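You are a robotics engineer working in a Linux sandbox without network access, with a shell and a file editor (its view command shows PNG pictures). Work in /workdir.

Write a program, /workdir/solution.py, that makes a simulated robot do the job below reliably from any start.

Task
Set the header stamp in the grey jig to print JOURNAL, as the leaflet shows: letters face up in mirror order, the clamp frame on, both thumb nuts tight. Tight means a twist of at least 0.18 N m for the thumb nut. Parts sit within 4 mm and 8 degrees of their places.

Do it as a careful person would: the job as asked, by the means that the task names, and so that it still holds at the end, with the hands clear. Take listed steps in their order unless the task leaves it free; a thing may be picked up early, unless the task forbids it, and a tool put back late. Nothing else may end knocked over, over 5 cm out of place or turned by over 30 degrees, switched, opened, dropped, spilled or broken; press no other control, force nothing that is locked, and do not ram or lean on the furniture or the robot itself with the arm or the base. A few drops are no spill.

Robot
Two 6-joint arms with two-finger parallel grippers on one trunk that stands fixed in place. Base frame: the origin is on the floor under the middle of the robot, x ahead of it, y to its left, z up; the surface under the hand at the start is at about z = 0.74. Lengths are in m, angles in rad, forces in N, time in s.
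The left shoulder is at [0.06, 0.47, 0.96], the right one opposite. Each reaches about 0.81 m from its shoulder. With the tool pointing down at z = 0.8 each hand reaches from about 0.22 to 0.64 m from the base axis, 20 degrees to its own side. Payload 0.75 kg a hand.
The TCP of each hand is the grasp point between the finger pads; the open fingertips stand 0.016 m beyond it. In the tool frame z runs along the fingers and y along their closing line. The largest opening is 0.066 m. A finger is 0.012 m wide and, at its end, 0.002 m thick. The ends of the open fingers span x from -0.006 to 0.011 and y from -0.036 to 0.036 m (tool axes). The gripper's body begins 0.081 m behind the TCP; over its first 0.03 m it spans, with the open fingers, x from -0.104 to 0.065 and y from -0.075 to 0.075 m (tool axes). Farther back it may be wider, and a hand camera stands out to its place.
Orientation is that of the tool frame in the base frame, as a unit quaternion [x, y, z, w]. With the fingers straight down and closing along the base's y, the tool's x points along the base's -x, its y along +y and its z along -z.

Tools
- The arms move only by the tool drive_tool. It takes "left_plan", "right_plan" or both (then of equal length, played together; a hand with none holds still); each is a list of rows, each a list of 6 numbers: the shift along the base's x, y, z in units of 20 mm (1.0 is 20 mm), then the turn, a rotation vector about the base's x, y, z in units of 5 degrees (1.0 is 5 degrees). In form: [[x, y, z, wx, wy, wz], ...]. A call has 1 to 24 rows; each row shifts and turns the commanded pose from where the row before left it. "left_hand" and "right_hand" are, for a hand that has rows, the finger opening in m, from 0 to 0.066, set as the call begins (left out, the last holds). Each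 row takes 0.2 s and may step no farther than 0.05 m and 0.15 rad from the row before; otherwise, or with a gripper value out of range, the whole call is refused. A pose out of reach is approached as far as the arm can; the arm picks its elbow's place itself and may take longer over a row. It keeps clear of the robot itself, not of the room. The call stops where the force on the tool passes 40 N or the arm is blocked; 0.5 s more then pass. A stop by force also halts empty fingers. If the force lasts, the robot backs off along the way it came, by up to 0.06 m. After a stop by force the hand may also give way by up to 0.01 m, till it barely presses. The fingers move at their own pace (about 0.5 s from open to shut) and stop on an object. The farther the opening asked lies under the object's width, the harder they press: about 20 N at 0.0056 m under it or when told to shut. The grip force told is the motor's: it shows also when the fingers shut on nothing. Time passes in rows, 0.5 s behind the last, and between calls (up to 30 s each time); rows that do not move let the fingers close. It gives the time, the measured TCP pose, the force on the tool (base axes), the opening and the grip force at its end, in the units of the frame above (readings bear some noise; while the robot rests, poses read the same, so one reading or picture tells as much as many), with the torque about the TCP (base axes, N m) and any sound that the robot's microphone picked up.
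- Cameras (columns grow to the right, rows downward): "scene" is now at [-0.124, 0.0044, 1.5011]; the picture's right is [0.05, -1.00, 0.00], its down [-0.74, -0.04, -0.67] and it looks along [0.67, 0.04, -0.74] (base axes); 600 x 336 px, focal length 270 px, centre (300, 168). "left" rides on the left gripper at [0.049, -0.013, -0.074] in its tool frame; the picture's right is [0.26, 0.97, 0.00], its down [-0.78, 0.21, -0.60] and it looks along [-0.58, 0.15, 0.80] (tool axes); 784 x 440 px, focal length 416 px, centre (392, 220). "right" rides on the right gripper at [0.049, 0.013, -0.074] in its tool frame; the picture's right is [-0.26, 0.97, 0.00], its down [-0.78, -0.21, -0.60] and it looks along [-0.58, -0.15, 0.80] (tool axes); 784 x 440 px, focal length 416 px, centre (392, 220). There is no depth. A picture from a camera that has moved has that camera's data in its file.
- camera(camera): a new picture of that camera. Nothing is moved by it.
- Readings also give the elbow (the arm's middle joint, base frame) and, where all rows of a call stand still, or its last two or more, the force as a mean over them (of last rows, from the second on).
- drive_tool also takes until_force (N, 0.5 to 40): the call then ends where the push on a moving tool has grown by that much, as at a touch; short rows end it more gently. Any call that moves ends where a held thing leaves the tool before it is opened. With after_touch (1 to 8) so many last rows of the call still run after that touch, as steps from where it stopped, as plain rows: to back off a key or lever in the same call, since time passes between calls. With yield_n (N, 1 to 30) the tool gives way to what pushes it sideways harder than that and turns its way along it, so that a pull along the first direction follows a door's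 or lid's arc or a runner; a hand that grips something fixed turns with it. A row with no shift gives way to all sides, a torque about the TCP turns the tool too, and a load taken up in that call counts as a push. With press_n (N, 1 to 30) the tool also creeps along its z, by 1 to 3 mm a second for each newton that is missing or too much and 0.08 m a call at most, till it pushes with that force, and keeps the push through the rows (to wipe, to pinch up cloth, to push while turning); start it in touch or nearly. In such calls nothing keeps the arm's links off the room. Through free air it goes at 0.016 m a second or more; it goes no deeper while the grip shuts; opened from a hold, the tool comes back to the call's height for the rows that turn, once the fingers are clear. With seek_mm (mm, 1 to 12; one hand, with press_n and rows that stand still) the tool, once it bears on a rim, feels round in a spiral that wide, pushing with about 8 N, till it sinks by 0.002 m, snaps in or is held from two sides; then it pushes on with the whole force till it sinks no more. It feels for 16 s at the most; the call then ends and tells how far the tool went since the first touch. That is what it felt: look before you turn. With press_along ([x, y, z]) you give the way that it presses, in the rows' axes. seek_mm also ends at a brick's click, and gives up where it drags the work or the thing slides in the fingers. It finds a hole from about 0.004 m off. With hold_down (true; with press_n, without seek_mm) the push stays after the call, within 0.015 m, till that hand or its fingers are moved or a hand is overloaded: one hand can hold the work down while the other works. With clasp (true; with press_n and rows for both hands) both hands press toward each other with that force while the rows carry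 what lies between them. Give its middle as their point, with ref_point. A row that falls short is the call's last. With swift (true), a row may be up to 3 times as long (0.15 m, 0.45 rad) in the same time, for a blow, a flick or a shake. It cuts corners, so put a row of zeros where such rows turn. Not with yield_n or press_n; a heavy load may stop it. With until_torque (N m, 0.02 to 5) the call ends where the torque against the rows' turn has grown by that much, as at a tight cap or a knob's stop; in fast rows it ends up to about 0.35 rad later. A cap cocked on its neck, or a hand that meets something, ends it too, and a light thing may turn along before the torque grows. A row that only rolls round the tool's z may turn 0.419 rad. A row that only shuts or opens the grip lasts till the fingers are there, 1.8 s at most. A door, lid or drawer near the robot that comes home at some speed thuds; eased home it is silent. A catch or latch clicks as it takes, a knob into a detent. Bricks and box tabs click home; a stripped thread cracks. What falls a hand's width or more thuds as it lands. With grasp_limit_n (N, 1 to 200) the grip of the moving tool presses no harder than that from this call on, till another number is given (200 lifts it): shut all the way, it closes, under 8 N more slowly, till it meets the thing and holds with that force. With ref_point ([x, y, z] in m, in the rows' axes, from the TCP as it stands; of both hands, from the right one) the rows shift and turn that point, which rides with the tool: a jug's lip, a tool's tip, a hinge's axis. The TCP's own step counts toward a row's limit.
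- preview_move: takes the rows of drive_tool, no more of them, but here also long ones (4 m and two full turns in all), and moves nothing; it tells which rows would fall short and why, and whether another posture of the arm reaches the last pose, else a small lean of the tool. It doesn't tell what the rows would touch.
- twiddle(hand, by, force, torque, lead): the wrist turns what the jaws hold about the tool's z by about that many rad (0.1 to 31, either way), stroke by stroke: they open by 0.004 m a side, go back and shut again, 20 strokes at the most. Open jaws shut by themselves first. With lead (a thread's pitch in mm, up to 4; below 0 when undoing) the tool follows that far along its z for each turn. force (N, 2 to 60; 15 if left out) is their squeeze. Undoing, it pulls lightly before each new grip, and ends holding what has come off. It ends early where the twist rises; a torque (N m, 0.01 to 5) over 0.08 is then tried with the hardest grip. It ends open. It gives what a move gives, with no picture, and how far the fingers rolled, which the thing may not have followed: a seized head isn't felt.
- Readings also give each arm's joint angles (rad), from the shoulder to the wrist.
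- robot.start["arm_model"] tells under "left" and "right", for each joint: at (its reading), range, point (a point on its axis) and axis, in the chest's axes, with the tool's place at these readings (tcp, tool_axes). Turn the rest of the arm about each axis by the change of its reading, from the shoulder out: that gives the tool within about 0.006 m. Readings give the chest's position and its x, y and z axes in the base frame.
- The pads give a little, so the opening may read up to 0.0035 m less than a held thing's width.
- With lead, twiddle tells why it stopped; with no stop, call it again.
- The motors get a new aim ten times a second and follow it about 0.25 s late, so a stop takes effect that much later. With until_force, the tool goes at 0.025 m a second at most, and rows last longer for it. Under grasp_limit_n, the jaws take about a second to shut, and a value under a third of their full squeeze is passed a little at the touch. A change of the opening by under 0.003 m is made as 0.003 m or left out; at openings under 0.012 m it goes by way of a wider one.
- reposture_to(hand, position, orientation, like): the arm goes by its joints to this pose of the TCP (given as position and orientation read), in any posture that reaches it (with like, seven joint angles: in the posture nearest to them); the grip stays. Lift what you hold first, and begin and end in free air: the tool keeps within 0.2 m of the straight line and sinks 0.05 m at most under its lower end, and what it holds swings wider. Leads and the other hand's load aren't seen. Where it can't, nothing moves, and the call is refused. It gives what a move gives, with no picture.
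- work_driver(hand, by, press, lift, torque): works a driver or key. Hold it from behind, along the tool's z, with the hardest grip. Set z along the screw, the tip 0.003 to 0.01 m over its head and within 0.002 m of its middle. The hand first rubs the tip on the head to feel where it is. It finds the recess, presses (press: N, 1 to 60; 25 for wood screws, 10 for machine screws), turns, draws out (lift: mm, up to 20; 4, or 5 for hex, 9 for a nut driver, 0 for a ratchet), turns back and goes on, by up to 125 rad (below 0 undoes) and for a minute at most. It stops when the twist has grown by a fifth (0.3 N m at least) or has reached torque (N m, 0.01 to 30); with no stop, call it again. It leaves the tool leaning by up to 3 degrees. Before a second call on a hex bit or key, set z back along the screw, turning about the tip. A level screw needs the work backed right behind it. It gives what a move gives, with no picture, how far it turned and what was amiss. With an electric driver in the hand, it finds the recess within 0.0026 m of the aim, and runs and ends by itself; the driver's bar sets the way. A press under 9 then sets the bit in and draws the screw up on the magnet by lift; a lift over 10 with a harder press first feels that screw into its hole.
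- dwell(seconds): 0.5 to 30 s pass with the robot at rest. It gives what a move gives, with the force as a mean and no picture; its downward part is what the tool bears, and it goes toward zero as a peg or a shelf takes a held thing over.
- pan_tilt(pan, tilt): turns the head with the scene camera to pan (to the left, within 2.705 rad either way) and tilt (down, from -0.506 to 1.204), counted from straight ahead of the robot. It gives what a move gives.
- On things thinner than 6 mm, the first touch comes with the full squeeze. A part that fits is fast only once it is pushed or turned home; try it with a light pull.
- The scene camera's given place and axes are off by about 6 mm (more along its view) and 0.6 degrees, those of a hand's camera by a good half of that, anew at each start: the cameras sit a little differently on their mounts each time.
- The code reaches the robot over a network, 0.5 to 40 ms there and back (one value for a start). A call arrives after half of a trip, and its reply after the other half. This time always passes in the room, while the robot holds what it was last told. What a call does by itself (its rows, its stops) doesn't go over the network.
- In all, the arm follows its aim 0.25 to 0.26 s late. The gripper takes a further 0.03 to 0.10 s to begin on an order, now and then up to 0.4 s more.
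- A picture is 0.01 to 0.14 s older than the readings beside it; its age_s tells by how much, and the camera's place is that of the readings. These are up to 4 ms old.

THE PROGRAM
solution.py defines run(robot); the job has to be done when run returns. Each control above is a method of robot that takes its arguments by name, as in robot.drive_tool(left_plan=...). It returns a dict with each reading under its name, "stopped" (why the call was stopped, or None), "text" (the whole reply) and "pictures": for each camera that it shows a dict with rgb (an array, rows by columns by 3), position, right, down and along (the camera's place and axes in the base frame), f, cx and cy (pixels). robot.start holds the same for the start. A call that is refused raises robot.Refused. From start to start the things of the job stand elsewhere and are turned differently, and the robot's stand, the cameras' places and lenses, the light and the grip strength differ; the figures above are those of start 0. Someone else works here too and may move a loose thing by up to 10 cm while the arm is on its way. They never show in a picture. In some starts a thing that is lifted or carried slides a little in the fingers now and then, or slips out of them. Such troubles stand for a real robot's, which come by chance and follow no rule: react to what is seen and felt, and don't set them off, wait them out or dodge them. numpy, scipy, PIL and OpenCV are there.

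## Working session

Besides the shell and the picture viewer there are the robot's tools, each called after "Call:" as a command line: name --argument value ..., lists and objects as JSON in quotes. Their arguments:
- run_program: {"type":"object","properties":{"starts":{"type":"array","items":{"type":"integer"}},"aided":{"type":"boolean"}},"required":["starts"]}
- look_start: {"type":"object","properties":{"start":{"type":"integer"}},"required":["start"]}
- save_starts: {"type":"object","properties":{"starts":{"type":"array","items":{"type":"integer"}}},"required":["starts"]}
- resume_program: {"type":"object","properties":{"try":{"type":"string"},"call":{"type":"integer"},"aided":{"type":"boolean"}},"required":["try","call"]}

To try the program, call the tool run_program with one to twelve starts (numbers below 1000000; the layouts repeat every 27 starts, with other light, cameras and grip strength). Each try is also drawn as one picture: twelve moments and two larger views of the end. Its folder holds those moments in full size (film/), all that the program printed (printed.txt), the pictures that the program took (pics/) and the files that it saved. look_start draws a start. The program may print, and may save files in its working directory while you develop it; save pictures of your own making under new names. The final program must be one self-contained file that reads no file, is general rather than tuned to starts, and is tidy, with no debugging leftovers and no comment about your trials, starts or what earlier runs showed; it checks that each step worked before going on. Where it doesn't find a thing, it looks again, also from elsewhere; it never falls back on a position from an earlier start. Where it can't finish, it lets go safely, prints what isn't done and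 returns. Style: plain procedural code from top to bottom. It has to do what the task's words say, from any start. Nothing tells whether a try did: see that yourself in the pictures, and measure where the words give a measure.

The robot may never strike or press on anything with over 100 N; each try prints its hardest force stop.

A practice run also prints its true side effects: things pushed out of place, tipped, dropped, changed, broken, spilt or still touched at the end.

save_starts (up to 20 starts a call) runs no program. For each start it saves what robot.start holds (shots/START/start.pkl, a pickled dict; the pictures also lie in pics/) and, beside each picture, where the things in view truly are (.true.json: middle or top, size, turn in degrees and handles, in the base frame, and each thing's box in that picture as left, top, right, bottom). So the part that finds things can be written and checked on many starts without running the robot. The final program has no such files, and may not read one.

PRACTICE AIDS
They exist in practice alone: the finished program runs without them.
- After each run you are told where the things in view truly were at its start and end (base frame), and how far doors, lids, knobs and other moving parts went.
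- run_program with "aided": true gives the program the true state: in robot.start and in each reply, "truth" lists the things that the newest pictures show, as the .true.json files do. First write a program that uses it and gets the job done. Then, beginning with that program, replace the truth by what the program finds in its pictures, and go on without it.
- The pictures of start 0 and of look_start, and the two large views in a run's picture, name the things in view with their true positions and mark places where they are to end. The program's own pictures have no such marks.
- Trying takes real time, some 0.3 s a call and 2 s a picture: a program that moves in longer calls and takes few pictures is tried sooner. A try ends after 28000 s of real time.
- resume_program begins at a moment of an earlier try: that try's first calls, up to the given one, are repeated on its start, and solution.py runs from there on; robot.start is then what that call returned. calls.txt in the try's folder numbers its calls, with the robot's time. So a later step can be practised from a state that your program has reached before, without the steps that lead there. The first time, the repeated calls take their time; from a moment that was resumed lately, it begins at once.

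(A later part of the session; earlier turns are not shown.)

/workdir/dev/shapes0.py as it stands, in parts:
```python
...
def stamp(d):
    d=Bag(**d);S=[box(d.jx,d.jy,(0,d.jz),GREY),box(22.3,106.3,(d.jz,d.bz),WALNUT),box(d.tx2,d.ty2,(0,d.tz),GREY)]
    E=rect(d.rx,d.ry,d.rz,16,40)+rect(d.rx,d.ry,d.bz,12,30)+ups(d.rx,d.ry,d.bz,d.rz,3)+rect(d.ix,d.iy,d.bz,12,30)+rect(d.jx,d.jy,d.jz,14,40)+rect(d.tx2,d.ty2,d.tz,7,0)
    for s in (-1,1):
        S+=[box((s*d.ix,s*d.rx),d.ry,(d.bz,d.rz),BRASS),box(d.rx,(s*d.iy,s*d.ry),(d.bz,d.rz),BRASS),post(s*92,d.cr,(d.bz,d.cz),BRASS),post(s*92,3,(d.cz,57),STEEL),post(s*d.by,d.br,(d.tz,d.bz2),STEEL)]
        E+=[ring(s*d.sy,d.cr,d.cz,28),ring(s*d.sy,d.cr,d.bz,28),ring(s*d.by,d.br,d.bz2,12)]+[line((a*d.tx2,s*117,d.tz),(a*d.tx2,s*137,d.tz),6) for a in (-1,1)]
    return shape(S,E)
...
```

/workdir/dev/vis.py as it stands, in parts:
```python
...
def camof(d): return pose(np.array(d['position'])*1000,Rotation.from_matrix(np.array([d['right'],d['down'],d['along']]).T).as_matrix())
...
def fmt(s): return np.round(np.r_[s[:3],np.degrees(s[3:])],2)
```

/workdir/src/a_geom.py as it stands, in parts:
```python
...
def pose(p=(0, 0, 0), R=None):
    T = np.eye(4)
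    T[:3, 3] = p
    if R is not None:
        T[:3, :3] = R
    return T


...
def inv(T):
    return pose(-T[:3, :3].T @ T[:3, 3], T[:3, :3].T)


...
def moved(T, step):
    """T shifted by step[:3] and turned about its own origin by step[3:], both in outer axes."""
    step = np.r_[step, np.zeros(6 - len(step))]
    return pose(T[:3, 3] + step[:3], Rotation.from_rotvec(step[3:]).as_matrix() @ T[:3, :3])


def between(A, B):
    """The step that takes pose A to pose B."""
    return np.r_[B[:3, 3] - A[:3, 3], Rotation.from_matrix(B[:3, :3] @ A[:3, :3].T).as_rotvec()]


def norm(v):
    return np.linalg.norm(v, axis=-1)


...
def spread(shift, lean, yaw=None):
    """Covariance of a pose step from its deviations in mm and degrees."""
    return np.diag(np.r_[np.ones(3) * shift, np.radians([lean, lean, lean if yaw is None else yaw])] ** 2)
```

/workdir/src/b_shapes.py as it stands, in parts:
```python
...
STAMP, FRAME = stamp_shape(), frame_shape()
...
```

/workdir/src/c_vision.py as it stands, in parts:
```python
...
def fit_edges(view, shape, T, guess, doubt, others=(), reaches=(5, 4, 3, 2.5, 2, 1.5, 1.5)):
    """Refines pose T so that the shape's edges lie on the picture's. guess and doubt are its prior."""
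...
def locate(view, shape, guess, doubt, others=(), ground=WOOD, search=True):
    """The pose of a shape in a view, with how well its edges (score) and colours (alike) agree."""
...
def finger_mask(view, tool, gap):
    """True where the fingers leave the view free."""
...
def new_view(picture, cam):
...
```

View /workdir/v/a.png

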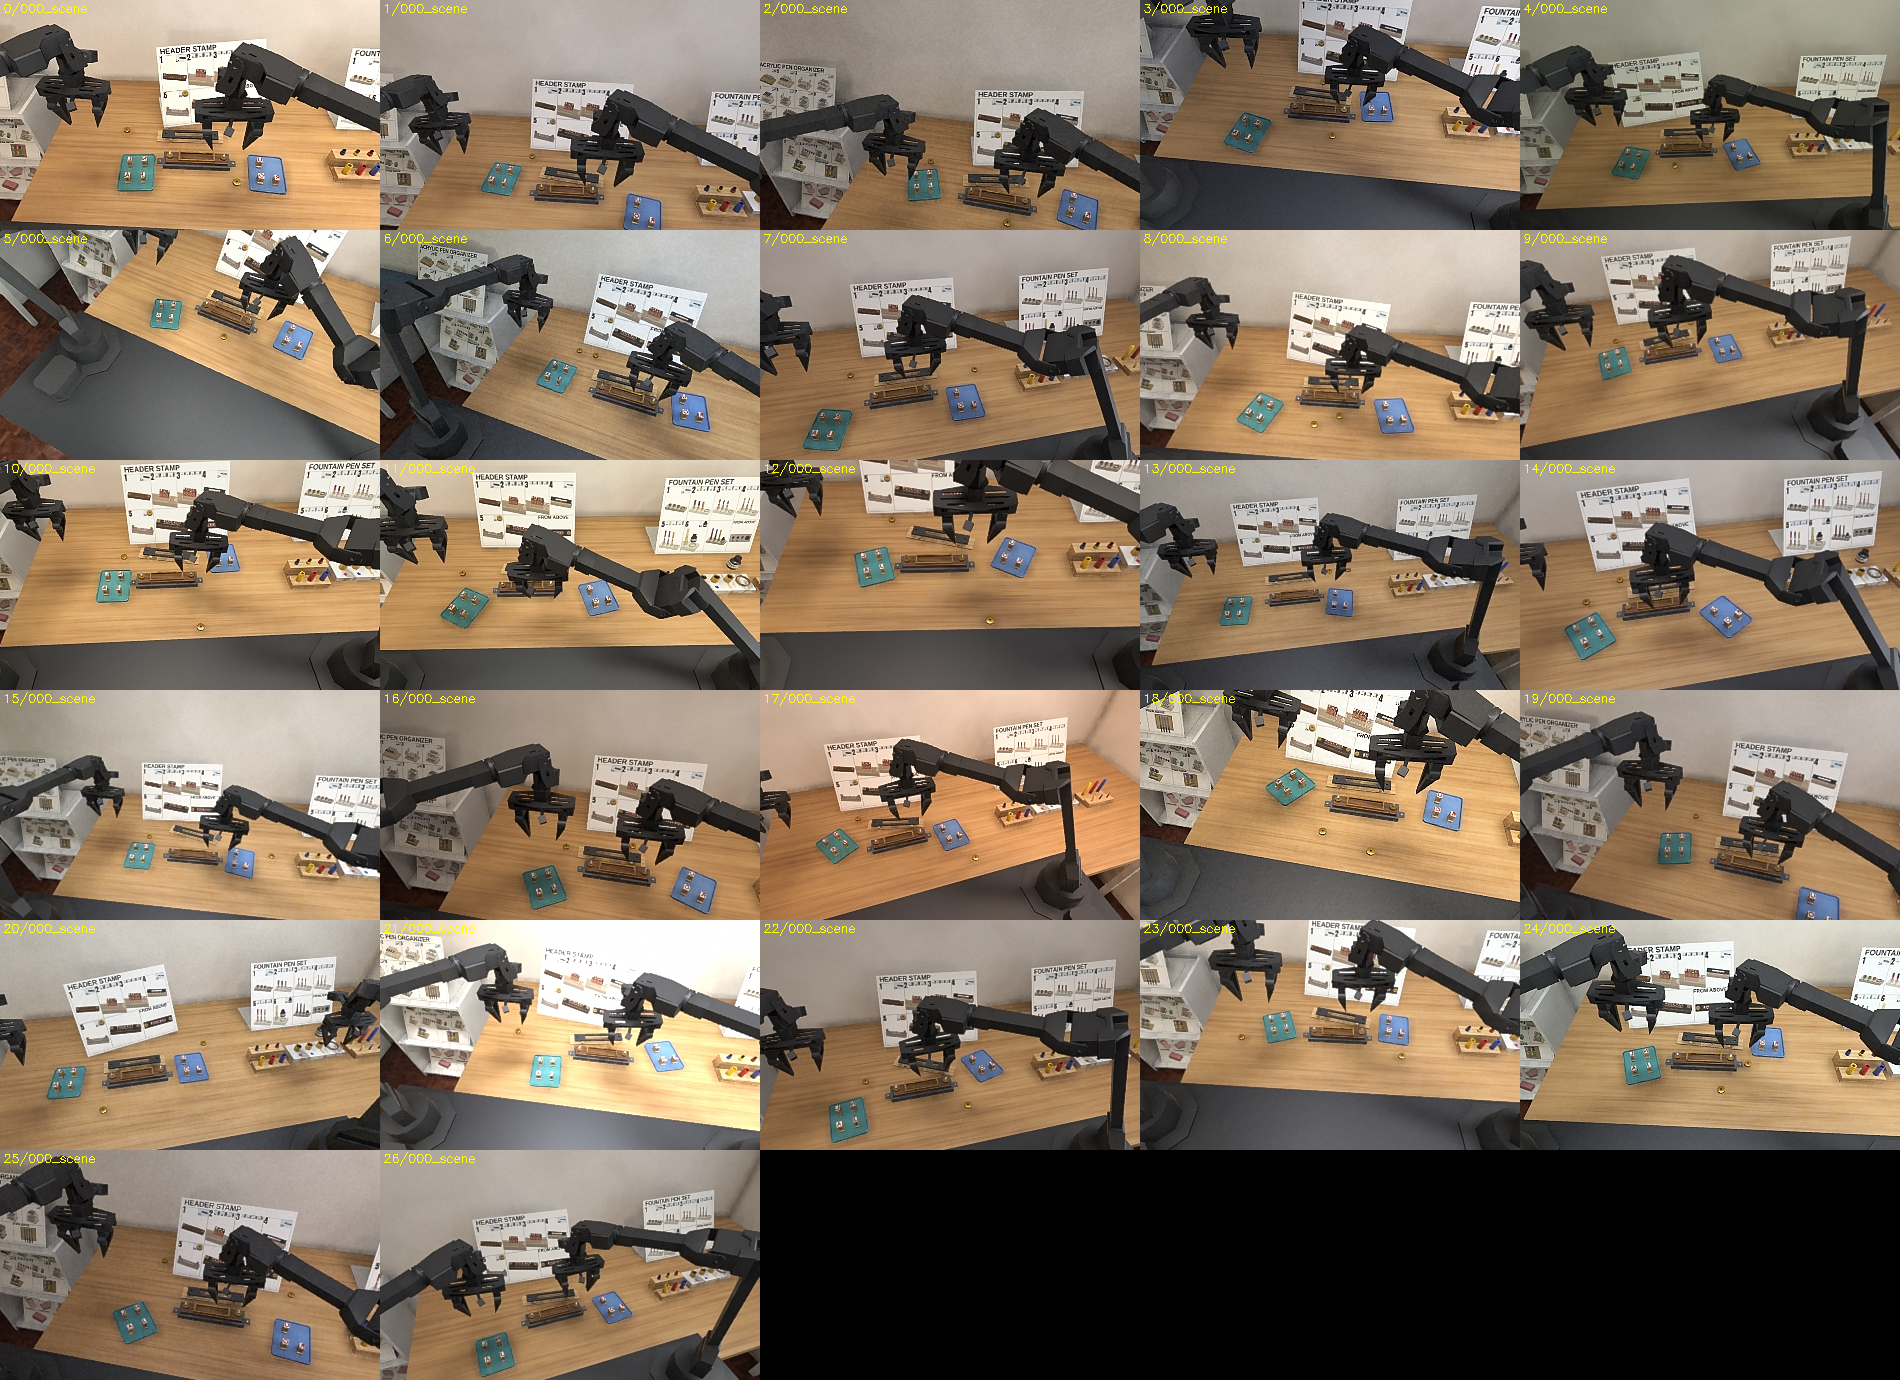

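```bash
cd /workdir && cat > src/b_kin.py <<'E'


# ---------------------------------------------------------------- the arm's geometry

SHOULDER_SIDE = {"left": 1, "right": -1}
UPPER_ARM, FOREARM, HAND = np.array([60.0, 0, 300]), 300.0, 199.7
BENT = np.arctan2(UPPER_ARM[0], UPPER_ARM[2])


def about(axis, angle):
    c, s = np.cos(angle), np.sin(angle)
    return np.array([[c, 0, s], [0, 1, 0], [-s, 0, c]] if axis == "y" else [[c, -s, 0], [s, c, 0], [0, 0, 1]])


def links(shoulder, q):
    """The tool's pose, and a point on each joint's axis and that axis."""
    waist = about("z", q[0])
    fore = waist @ about("y", q[1] + q[2])
    rolled = fore @ about("z", q[3])
    hand = rolled @ about("y", q[4])
    elbow = shoulder + waist @ about("y", q[1]) @ UPPER_ARM
    wrist = elbow + FOREARM * fore[:, 2]
    tool = pose(wrist + HAND * hand[:, 2], hand @ about("z", q[5]))
    return (tool, np.array([shoulder, shoulder, elbow, wrist, wrist, wrist]),
            np.array([Z, waist[:, 1], waist[:, 1], fore[:, 2], rolled[:, 1], hand[:, 2]]))


def forward(shoulder, q):
    return links(shoulder, q)[0]


def joints(shoulder, T):
    """The joint angles for one or many tool poses, elbow up; the arm is stretched where a pose is too far."""
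    w = T[..., :3, 3] - HAND * T[..., :3, 2] - shoulder
    upper = norm(UPPER_ARM)
    elbow = np.arccos(np.clip((norm(w) ** 2 - upper ** 2 - FOREARM ** 2) / (2 * upper * FOREARM), -1, 1))
    pitch = np.arctan2(norm(w[..., :2]), w[..., 2]) - np.arctan2(FOREARM * np.sin(elbow), upper + FOREARM * np.cos(elbow))
    waist = np.arctan2(w[..., 1], w[..., 0])
    (cw, cf), (sw, sf) = np.cos([waist, pitch + elbow]), np.sin([waist, pitch + elbow])
    fore = np.moveaxis(np.array([[cw * cf, sw * cf, -sf], [-sw, cw, 0 * cw], [cw * sf, sw * sf, cf]]), (0, 1), (-2, -1))
    M = fore @ T[..., :3, :3]
    return np.stack([waist, pitch - BENT, elbow + BENT, np.arctan2(M[..., 1, 2], M[..., 0, 2]),
                     np.arccos(np.clip(M[..., 2, 2], -1, 1)), np.arctan2(M[..., 2, 1], -M[..., 2, 0])], -1)


# ---------------------------------------------------------------- where the hands truly are
# An arm's errors: six joint offsets, the shift of its base, and the step of its camera on the hand.

ERROR_DOUBT = np.r_[0.02, 0.008, 0.008, 0.045, 0.045, 0.045, 6, 4, 3, 2.5, 2.5, 2.5, 0.005, 0.005, 0.005]
STAMP_DOUBT = np.r_[25, 25, 0.1]


def true_tool(arm, q):
    return forward(arm.shoulder + arm.errors[6:9], q + arm.errors[:6])


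def read_joints(arm, T):
    """The joint readings at which the tool truly stands at pose T."""
    return joints(arm.shoulder + arm.errors[6:9], T) - arm.errors[:6]


def true_camera(arm, q):
    return true_tool(arm, q) @ moved(arm.mount, arm.errors[9:])


def stamp_steps(world, arm, q):
    """How each unknown moves the stamp's pose against the pose at which this arm's camera sees it."""
    tool, points, axes = links(arm.shoulder + arm.errors[6:9], q + arm.errors[:6])
    hand, eye, middle = tool[:3, :3].T, true_camera(arm, q)[:3, 3], world.stamp.pose[:3, 3]
    steps, first = np.zeros((33, 6)), 0 if arm.name == "left" else 15
    steps[first:first + 15] = -np.block([[np.cross(axes, middle - points), axes], [np.eye(3), 0 * hand],
                                         [hand, 0 * hand], [np.cross(hand, middle - eye), hand]])
    steps[30:] = np.eye(6)[[0, 1, 5]]
    return steps.T


def calibrate(world):
    """Fits both arms' errors and the stamp's place to all sightings of the stamp."""
    prior = np.diag(np.r_[ERROR_DOUBT, ERROR_DOUBT, STAMP_DOUBT] ** -2.0)
    left, right = world.arms
    for _ in range(5):
        values = np.r_[left.errors, right.errors, between(world.stamp.first, world.stamp.pose)[[0, 1, 5]]]
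        known, pull = prior.copy(), -prior @ values
        for sight in world.sights:
            J = stamp_steps(world, sight.arm, sight.q)
            miss = between(world.stamp.pose, true_camera(sight.arm, sight.q) @ sight.pose)
            weight = sight.known / (1 + sight.misfit / 20)
            known += J.T @ weight @ J
            pull += J.T @ weight @ miss
        world.doubt = np.linalg.inv(known)
        step = world.doubt @ pull
        left.errors, right.errors = left.errors + step[:15], right.errors + step[15:30]
        world.stamp.pose = moved(world.stamp.pose, [step[30], step[31], 0, 0, 0, step[32]])
        for sight in world.sights:
            miss = between(world.stamp.pose, true_camera(sight.arm, sight.q) @ sight.pose)
            sight.misfit = miss @ sight.known @ miss
E
cat > dev/cal.py <<'E'
def calibrated(run,skip=()):
    """world + views from a 006-style log"""
    L=pickle.load(open(f'runs/{run}/log.pkl','rb'))
    t=[t for t in L[0]['r']['truth'] if t['name']=='header stamp block'][0];g=pose((t['centre'][0]*1000,t['centre'][1]*1000,740))
    world=Bag(stamp=Bag(first=g,pose=g),sights=[],arms=[])
    for h,s in SHOULDER_SIDE.items():
        e=[e for e in L if e['tag']=='pic' and e['h']==h][0]
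        world.arms.append(Bag(name=h,shoulder=np.array([60,470*s,960.]),errors=np.zeros(15),mount=inv(e['tool'])@camof(e['pic'])))
    calibrate(world)
    P=[e for e in L if e['tag']=='pic' and e['what']=='stamp']
    for h in (0,1):
      arm=world.arms[h];S=[e for e in P if e['h']==arm.name]
      for i in (8,7,9,2,3,10,0,1,4,5,6,11,12):
        e=S[i];v=new_view(e['pic'],true_camera(arm,e['q']));v.free=finger_mask(v,true_tool(arm,e['q']),66)
        J=stamp_steps(world,arm,e['q']);doubt=J@world.doubt@J.T+spread(.6,.25)
        f=locate(v,STAMP,world.stamp.pose,doubt,search=np.trace(doubt[:3,:3])>6)
        f2=fit_edges(v,STAMP,f.pose,f.pose,doubt+spread(1,.5),reaches=(2,1.5,1.5))
        print(arm.name,i,'sd',fmt(np.sqrt(np.diag(doubt))),'miss',fmt(between(world.stamp.pose,f2.pose)),round(f2.score,2),round(f.alike,2))
        if f2.score>.6:
            world.sights.append(Bag(arm=arm,q=e['q'],pose=inv(v.cam)@f2.pose,known=np.linalg.inv(np.linalg.inv(2*f2.known+1e-4*np.eye(6))+spread(.2,.08)),misfit=0));calibrate(world)
    print([round(s.misfit,1) for s in world.sights]);print(fmt(between(g,world.stamp.pose)))
    for a in world.arms: print(a.errors*np.r_[[1e3]*6,[1]*6,[1e3]*3])
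    return world,L
E
cat > /tmp/k4.py <<'E'
for f in ('src/a_geom.py','src/b_kin.py','src/b_shapes.py','src/c_vision.py','dev/vis.py','dev/cal.py'): exec(open(f).read())
STAMP_DOUBT=np.r_[.5,.5,.001]
pickle.dump({r:calibrated(r)[0] for r in ('006_start15','006_start17')},open('/tmp/k4.pkl','wb'))
E
time python3 /tmp/k4.py
```

```text
left 8 sd [18.63 17.73 10.34  2.54  2.52  3.05] miss [10.   -4.61  6.55 -1.32 -3.31  1.82] 0.92 0.83
left 7 sd [2.91 2.26 1.08 0.38 0.43 0.29] miss [-0.62  0.6   0.59  0.13 -0.35  0.  ] 0.94 0.9
left 9 sd [0.94 1.1  0.86 0.3  0.36 0.27] miss [ 0.71 -0.35 -0.64 -0.09 -0.15  0.03] 0.91 0.8
left 2 sd [0.74 0.69 0.68 0.26 0.29 0.26] miss [ 0.12  0.14  0.09 -0.06  0.01 -0.03] 0.92 0.79
left 3 sd [0.99 0.92 0.7  0.3  0.28 0.26] miss [ 0.44  0.22  0.06  0.03 -0.18  0.04] 0.92 0.4
left 10 sd [1.05 0.74 0.65 0.27 0.26 0.26] miss [ 0.88 -0.12 -0.13 -0.05 -0.03  0.02] 0.91 0.83
left 0 sd [0.65 0.63 0.62 0.26 0.26 0.26] miss [ 0.   -0.5  -0.18 -0.04  0.02  0.12] 0.94 0.63
left 1 sd [0.64 0.64 0.62 0.26 0.26 0.26] miss [ 0.06 -0.12  0.18  0.06 -0.11  0.11] 0.93 0.61
left 4 sd [0.63 0.64 0.62 0.26 0.26 0.26] miss [ 0.08 -0.45 -0.12 -0.08  0.01 -0.09] 0.92 0.45
left 5 sd [0.62 0.64 0.62 0.26 0.26 0.26] miss [ 0.02  0.2   0.13  0.06 -0.1   0.15] 0.96 0.55
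left 6 sd [0.61 0.61 0.61 0.26 0.26 0.25] miss [-0.12  0.    0.22  0.16  0.09  0.01] 0.84 0.82
left 11 sd [0.61 0.61 0.61 0.26 0.26 0.25] miss [ 0.14  0.05  0.2  -0.08 -0.15  0.09] 0.93 0.69
left 12 sd [0.63 0.62 0.62 0.26 0.26 0.26] miss [-0.27  0.07  0.01 -0.01 -0.06 -0.05] 0.9 0.91
right 8 sd [18.92 17.97 10.59  2.58  2.52  3.01] miss [-6.39  2.55 -4.75 -3.03 -1.56  4.66] 0.93 0.9
right 7 sd [2.83 2.22 1.09 0.38 0.42 0.3 ] miss [ 2.17  1.23 -0.27 -0.04  0.12  0.11] 0.93 0.88
right 9 sd [0.94 1.18 0.84 0.3  0.35 0.27] miss [ 0.03 -0.8   0.15 -0.14  0.15 -0.14] 0.91 0.84
right 2 sd [0.75 0.69 0.68 0.27 0.28 0.26] miss [-0.54 -0.03 -0.03  0.05  0.03  0.11] 0.94 0.8
right 3 sd [1.02 0.95 0.68 0.29 0.28 0.26] miss [ 0.63 -0.68  0.13 -0.01 -0.09 -0.09] 0.93 0.39
right 10 sd [1.04 0.74 0.65 0.27 0.26 0.26] miss [-0.13  0.15 -0.28  0.05 -0.11  0.04] 0.89 0.87
right 0 sd [0.65 0.64 0.62 0.26 0.26 0.26] miss [ 0.52  0.34 -0.31  0.1  -0.04 -0.05] 0.94 0.67
right 1 sd [0.64 0.64 0.62 0.26 0.26 0.26] miss [ 0.39 -0.33  0.09 -0.07 -0.16  0.08] 0.94 0.63
right 4 sd [0.63 0.64 0.62 0.26 0.26 0.26] miss [ 0.29  0.   -0.19  0.01 -0.14 -0.  ] 0.95 0.42
right 5 sd [0.62 0.64 0.62 0.26 0.26 0.26] miss [ 0.29 -0.45  0.05 -0.11 -0.04  0.01] 0.97 0.63
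right 6 sd [0.61 0.61 0.61 0.26 0.26 0.25] miss [ 0.08  0.49 -0.02 -0.06 -0.02  0.  ] 0.88 0.84
right 11 sd [0.61 0.61 0.61 0.26 0.26 0.25] miss [ 0.11 -0.36 -0.02 -0.07 -0.22 -0.04] 0.88 0.7
right 12 sd [0.62 0.62 0.62 0.26 0.26 0.26] miss [-0.25  0.14 -0.52 -0.08  0.04 -0.  ] 0.92 0.89
[np.float64(0.9), np.float64(1.5), np.float64(1.6), np.float64(0.8), np.float64(1.8), np.float64(1.3), np.float64(1.6), np.float64(1.3), np.float64(3.5), np.float64(2.4), np.float64(1.6), np.float64(2.1), np.float64(0.7), np.float64(0.8), np.float64(5.6), np.float64(5.4), np.float64(0.6), np.float64(3.8), np.float64(1.9), np.float64(2.4), np.float64(3.5), np.float64(1.7), np.float64(2.2), np.float64(4.0), np.float64(2.7), np.float64(3.7)]
[-0.04  0.02  0.    0.    0.    0.01]
[  8.09   2.05  -3.11 -26.61  54.5   49.43  10.27   0.94   0.41  -2.05  -1.47  -2.86  -0.98   5.19   1.  ]
[-19.06  -3.78   1.42  56.64 -21.99  39.29  -4.9   -2.23   0.23   0.25  -4.14   0.85  -1.03  -0.7    1.29]
left 8 sd [19.11 18.   10.52  2.59  2.54  3.  ] miss [ 5.59  6.31 -0.88  0.38 -1.4   2.27] 0.78 0.86
left 7 sd [2.84 2.23 1.09 0.38 0.44 0.3 ] miss [-0.62 -0.6  -0.99  0.06  0.11 -0.5 ] 0.78 0.92
left 9 sd [0.95 1.21 0.88 0.31 0.39 0.27] miss [ 0.59 -1.5   0.19 -0.22  0.45 -0.11] 0.78 0.77
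left 2 sd [0.73 0.69 0.68 0.27 0.29 0.26] miss [-0.4   0.5   0.42 -0.    0.13 -0.06] 0.79 0.78
left 3 sd [1.05 0.98 0.71 0.31 0.29 0.26] miss [ 1.25  1.07  0.67 -0.2  -0.06  0.08] 0.8 0.64
left 10 sd [1.09 0.76 0.66 0.27 0.27 0.26] miss [ 1.65 -0.54  0.04 -0.11 -0.15 -0.03] 0.75 0.85
left 0 sd [0.65 0.65 0.62 0.26 0.27 0.26] miss [ 0.22 -1.67 -0.54 -0.23  0.08 -0.02] 0.82 0.59
left 1 sd [0.64 0.65 0.63 0.27 0.27 0.26] miss [ 0.6   0.66 -0.03 -0.03 -0.16  0.22] 0.82 0.67
left 4 sd [0.64 0.65 0.62 0.26 0.27 0.27] miss [ 0.53  0.11 -0.21  0.15  0.02  0.09] 0.85 0.43
left 5 sd [0.62 0.65 0.62 0.26 0.26 0.26] miss [ 0.44  0.25  0.25  0.01 -0.21  0.06] 0.85 0.67
left 6 sd [0.61 0.61 0.61 0.26 0.26 0.25] miss [ 0.26  0.33 -0.35 -0.03 -0.15 -0.04] 0.73 0.84
left 11 sd [0.62 0.62 0.61 0.26 0.26 0.25] miss [ 0.72  0.03  0.84  0.18 -0.07 -0.07] 0.7 0.52
left 12 sd [0.63 0.63 0.63 0.26 0.26 0.26] miss [ 0.21  0.02  0.12  0.01 -0.54 -0.21] 0.75 0.87
right 8 sd [18.45 17.61 10.34  2.53  2.51  3.06] miss [ 4.72 -4.2  -2.62 -1.7  -1.12  0.68] 0.89 0.85
right 7 sd [2.88 2.25 1.1  0.38 0.42 0.29] miss [-2.16 -0.8   1.13  0.12 -0.29 -0.18] 0.92 0.89
right 9 sd [0.95 1.07 0.84 0.3  0.36 0.27] miss [ 1.41 -0.92 -1.05 -0.11  0.12  0.  ] 0.88 0.84
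right 2 sd [0.76 0.69 0.68 0.27 0.29 0.26] miss [-0.43 -0.06 -0.45 -0.12 -0.16 -0.01] 0.94 0.83
right 3 sd [1.03 0.96 0.69 0.3  0.28 0.26] miss [ 1.24  0.2   0.42  0.13  0.13 -0.08] 0.94 0.32
right 10 sd [1.07 0.75 0.65 0.27 0.26 0.26] miss [-0.52  0.82  0.24  0.13  0.23  0.06] 0.87 0.9
right 0 sd [0.66 0.64 0.62 0.26 0.27 0.26] miss [ 0.45  0.7  -0.38  0.03  0.04 -0.12] 0.93 0.81
right 1 sd [0.64 0.64 0.62 0.26 0.26 0.26] miss [ 0.58 -0.09  0.06  0.09 -0.01 -0.22] 0.95 0.59
right 4 sd [0.63 0.65 0.62 0.26 0.26 0.26] miss [-0.12  0.21 -0.33  0.1  -0.05  0.17] 0.94 0.47
right 5 sd [0.62 0.64 0.62 0.26 0.26 0.26] miss [ 0.28 -0.44  0.16  0.02 -0.08  0.11] 0.96 0.66
right 6 sd [0.61 0.61 0.61 0.26 0.26 0.25] miss [-0.27 -0.55 -0.13 -0.18  0.15  0.12] 0.84 0.85
right 11 sd [0.61 0.62 0.61 0.26 0.26 0.25] miss [-0.03  0.1   0.13  0.02 -0.13  0.17] 0.87 0.78
right 12 sd [0.63 0.63 0.62 0.26 0.26 0.26] miss [-0.01 -0.28 -0.15  0.04  0.06 -0.11] 0.92 0.83
[np.float64(13.7), np.float64(12.4), np.float64(5.5), np.float64(2.4), np.float64(2.0), np.float64(3.0), np.float64(28.1), np.float64(3.5), np.float64(1.9), np.float64(3.7), np.float64(3.1), np.float64(12.6), np.float64(7.0), np.float64(16.2), np.float64(2.9), np.float64(1.5), np.float64(3.5), np.float64(2.2), np.float64(5.1), np.float64(5.5), np.float64(10.2), np.float64(2.3), np.float64(4.3), np.float64(8.7), np.float64(3.8), np.float64(1.2)]
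[0.01 0.02 0.   0.   0.   0.  ]
[ 3.96  2.16 -7.57 -8.65 10.3  42.35 -0.61 -0.45 -0.67 -1.97  0.18 -3.04  2.76  5.19  0.59]
[-18.43  -5.89   4.44  45.99  -3.33 -26.75  -1.52  -0.57  -1.66  -0.15   2.74  -1.19   4.77  -1.87  -0.86]
real	0m11.379s
user	0m10.126s
sys	0m1.381s
```

```bash
cd /workdir; ls; ls src dev runs; cat src/a_geom.py src/b_kin.py
```

```text
dev
pics
runs
shots
solution.py
src
start0
v
dev:
ba.py
base.py
cal.py
e1.py
e2.py
e3.py
e4.py
kin0.py
mont.py
plot.py
shapes0.py
vis.py

runs:
002_start1
004_start0
005_start25
006_start15
006_start17
007_start15

src:
a_geom.py
b_kin.py
b_shapes.py
c_vision.py
from types import SimpleNamespace as Bag

import cv2
import numpy as np
from scipy.spatial import cKDTree
from scipy.spatial.transform import Rotation

TABLE = 740.0
X, Y, Z = np.eye(3)


# ---------------------------------------------------------------- poses (4 x 4, in mm)

def pose(p=(0, 0, 0), R=None):
    T = np.eye(4)
    T[:3, 3] = p
    if R is not None:
        T[:3, :3] = R
    return T


def turn(axis, degrees):
    return Rotation.from_rotvec(np.radians(degrees) * np.asarray(axis, float)).as_matrix()


def inv(T):
    return pose(-T[:3, :3].T @ T[:3, 3], T[:3, :3].T)


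def carry(T, points):
    return np.asarray(points, float) @ T[:3, :3].T + T[:3, 3]


def moved(T, step):
    """T shifted by step[:3] and turned about its own origin by step[3:], both in outer axes."""
    step = np.r_[step, np.zeros(6 - len(step))]
    return pose(T[:3, 3] + step[:3], Rotation.from_rotvec(step[3:]).as_matrix() @ T[:3, :3])


def between(A, B):
    """The step that takes pose A to pose B."""
    return np.r_[B[:3, 3] - A[:3, 3], Rotation.from_matrix(B[:3, :3] @ A[:3, :3].T).as_rotvec()]


def norm(v):
    return np.linalg.norm(v, axis=-1)


def yaw_of(T):
    return np.degrees(np.arctan2(T[1, 0] - T[0, 1], T[0, 0] + T[1, 1]))


def lean_of(T):
    return np.degrees(np.arccos(np.clip(T[2, 2], -1, 1)))


def spread(shift, lean, yaw=None):
    """Covariance of a pose step from its deviations in mm and degrees."""
    return np.diag(np.r_[np.ones(3) * shift, np.radians([lean, lean, lean if yaw is None else yaw])] ** 2)


# ---------------------------------------------------------------- the arm's geometry

SHOULDER_SIDE = {"left": 1, "right": -1}
UPPER_ARM, FOREARM, HAND = np.array([60.0, 0, 300]), 300.0, 199.7
BENT = np.arctan2(UPPER_ARM[0], UPPER_ARM[2])


def about(axis, angle):
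    c, s = np.cos(angle), np.sin(angle)
    return np.array([[c, 0, s], [0, 1, 0], [-s, 0, c]] if axis == "y" else [[c, -s, 0], [s, c, 0], [0, 0, 1]])


def links(shoulder, q):
    """The tool's pose, and a point on each joint's axis and that axis."""
    waist = about("z", q[0])
    fore = waist @ about("y", q[1] + q[2])
    rolled = fore @ about("z", q[3])
    hand = rolled @ about("y", q[4])
    elbow = shoulder + waist @ about("y", q[1]) @ UPPER_ARM
    wrist = elbow + FOREARM * fore[:, 2]
    tool = pose(wrist + HAND * hand[:, 2], hand @ about("z", q[5]))
    return (tool, np.array([shoulder, shoulder, elbow, wrist, wrist, wrist]),
            np.array([Z, waist[:, 1], waist[:, 1], fore[:, 2], rolled[:, 1], hand[:, 2]]))


def forward(shoulder, q):
    return links(shoulder, q)[0]


def joints(shoulder, T):
    """The joint angles for one or many tool poses, elbow up; the arm is stretched where a pose is too far."""
    w = T[..., :3, 3] - HAND * T[..., :3, 2] - shoulder
    upper = norm(UPPER_ARM)
    elbow = np.arccos(np.clip((norm(w) ** 2 - upper ** 2 - FOREARM ** 2) / (2 * upper * FOREARM), -1, 1))
    pitch = np.arctan2(norm(w[..., :2]), w[..., 2]) - np.arctan2(FOREARM * np.sin(elbow), upper + FOREARM * np.cos(elbow))
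    waist = np.arctan2(w[..., 1], w[..., 0])
    (cw, cf), (sw, sf) = np.cos([waist, pitch + elbow]), np.sin([waist, pitch + elbow])
    fore = np.moveaxis(np.array([[cw * cf, sw * cf, -sf], [-sw, cw, 0 * cw], [cw * sf, sw * sf, cf]]), (0, 1), (-2, -1))
    M = fore @ T[..., :3, :3]
    return np.stack([waist, pitch - BENT, elbow + BENT, np.arctan2(M[..., 1, 2], M[..., 0, 2]),
                     np.arccos(np.clip(M[..., 2, 2], -1, 1)), np.arctan2(M[..., 2, 1], -M[..., 2, 0])], -1)


# ---------------------------------------------------------------- where the hands truly are
# An arm's errors: six joint offsets, the shift of its base, and the step of its camera on the hand.

ERROR_DOUBT = np.r_[0.02, 0.008, 0.008, 0.045, 0.045, 0.045, 6, 4, 3, 2.5, 2.5, 2.5, 0.005, 0.005, 0.005]
STAMP_DOUBT = np.r_[25, 25, 0.1]


def true_tool(arm, q):
    return forward(arm.shoulder + arm.errors[6:9], q + arm.errors[:6])


def read_joints(arm, T):
    """The joint readings at which the tool truly stands at pose T."""
    return joints(arm.shoulder + arm.errors[6:9], T) - arm.errors[:6]


def true_camera(arm, q):
    return true_tool(arm, q) @ moved(arm.mount, arm.errors[9:])


def stamp_steps(world, arm, q):
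    """How each unknown moves the stamp's pose against the pose at which this arm's camera sees it."""
    tool, points, axes = links(arm.shoulder + arm.errors[6:9], q + arm.errors[:6])
    hand, eye, middle = tool[:3, :3].T, true_camera(arm, q)[:3, 3], world.stamp.pose[:3, 3]
    steps, first = np.zeros((33, 6)), 0 if arm.name == "left" else 15
    steps[first:first + 15] = -np.block([[np.cross(axes, middle - points), axes], [np.eye(3), 0 * hand],
                                         [hand, 0 * hand], [np.cross(hand, middle - eye), hand]])
    steps[30:] = np.eye(6)[[0, 1, 5]]
    return steps.T


def calibrate(world):
    """Fits both arms' errors and the stamp's place to all sightings of the stamp."""
    prior = np.diag(np.r_[ERROR_DOUBT, ERROR_DOUBT, STAMP_DOUBT] ** -2.0)
    left, right = world.arms
    for _ in range(5):
        values = np.r_[left.errors, right.errors, between(world.stamp.first, world.stamp.pose)[[0, 1, 5]]]
        known, pull = prior.copy(), -prior @ values
        for sight in world.sights:
            J = stamp_steps(world, sight.arm, sight.q)
            miss = between(world.stamp.pose, true_camera(sight.arm, sight.q) @ sight.pose)
            weight = sight.known / (1 + sight.misfit / 20)
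            known += J.T @ weight @ J
            pull += J.T @ weight @ miss
        world.doubt = np.linalg.inv(known)
        step = world.doubt @ pull
        left.errors, right.errors = left.errors + step[:15], right.errors + step[15:30]
        world.stamp.pose = moved(world.stamp.pose, [step[30], step[31], 0, 0, 0, step[32]])
        for sight in world.sights:
            miss = between(world.stamp.pose, true_camera(sight.arm, sight.q) @ sight.pose)
            sight.misfit = miss @ sight.known @ miss
```

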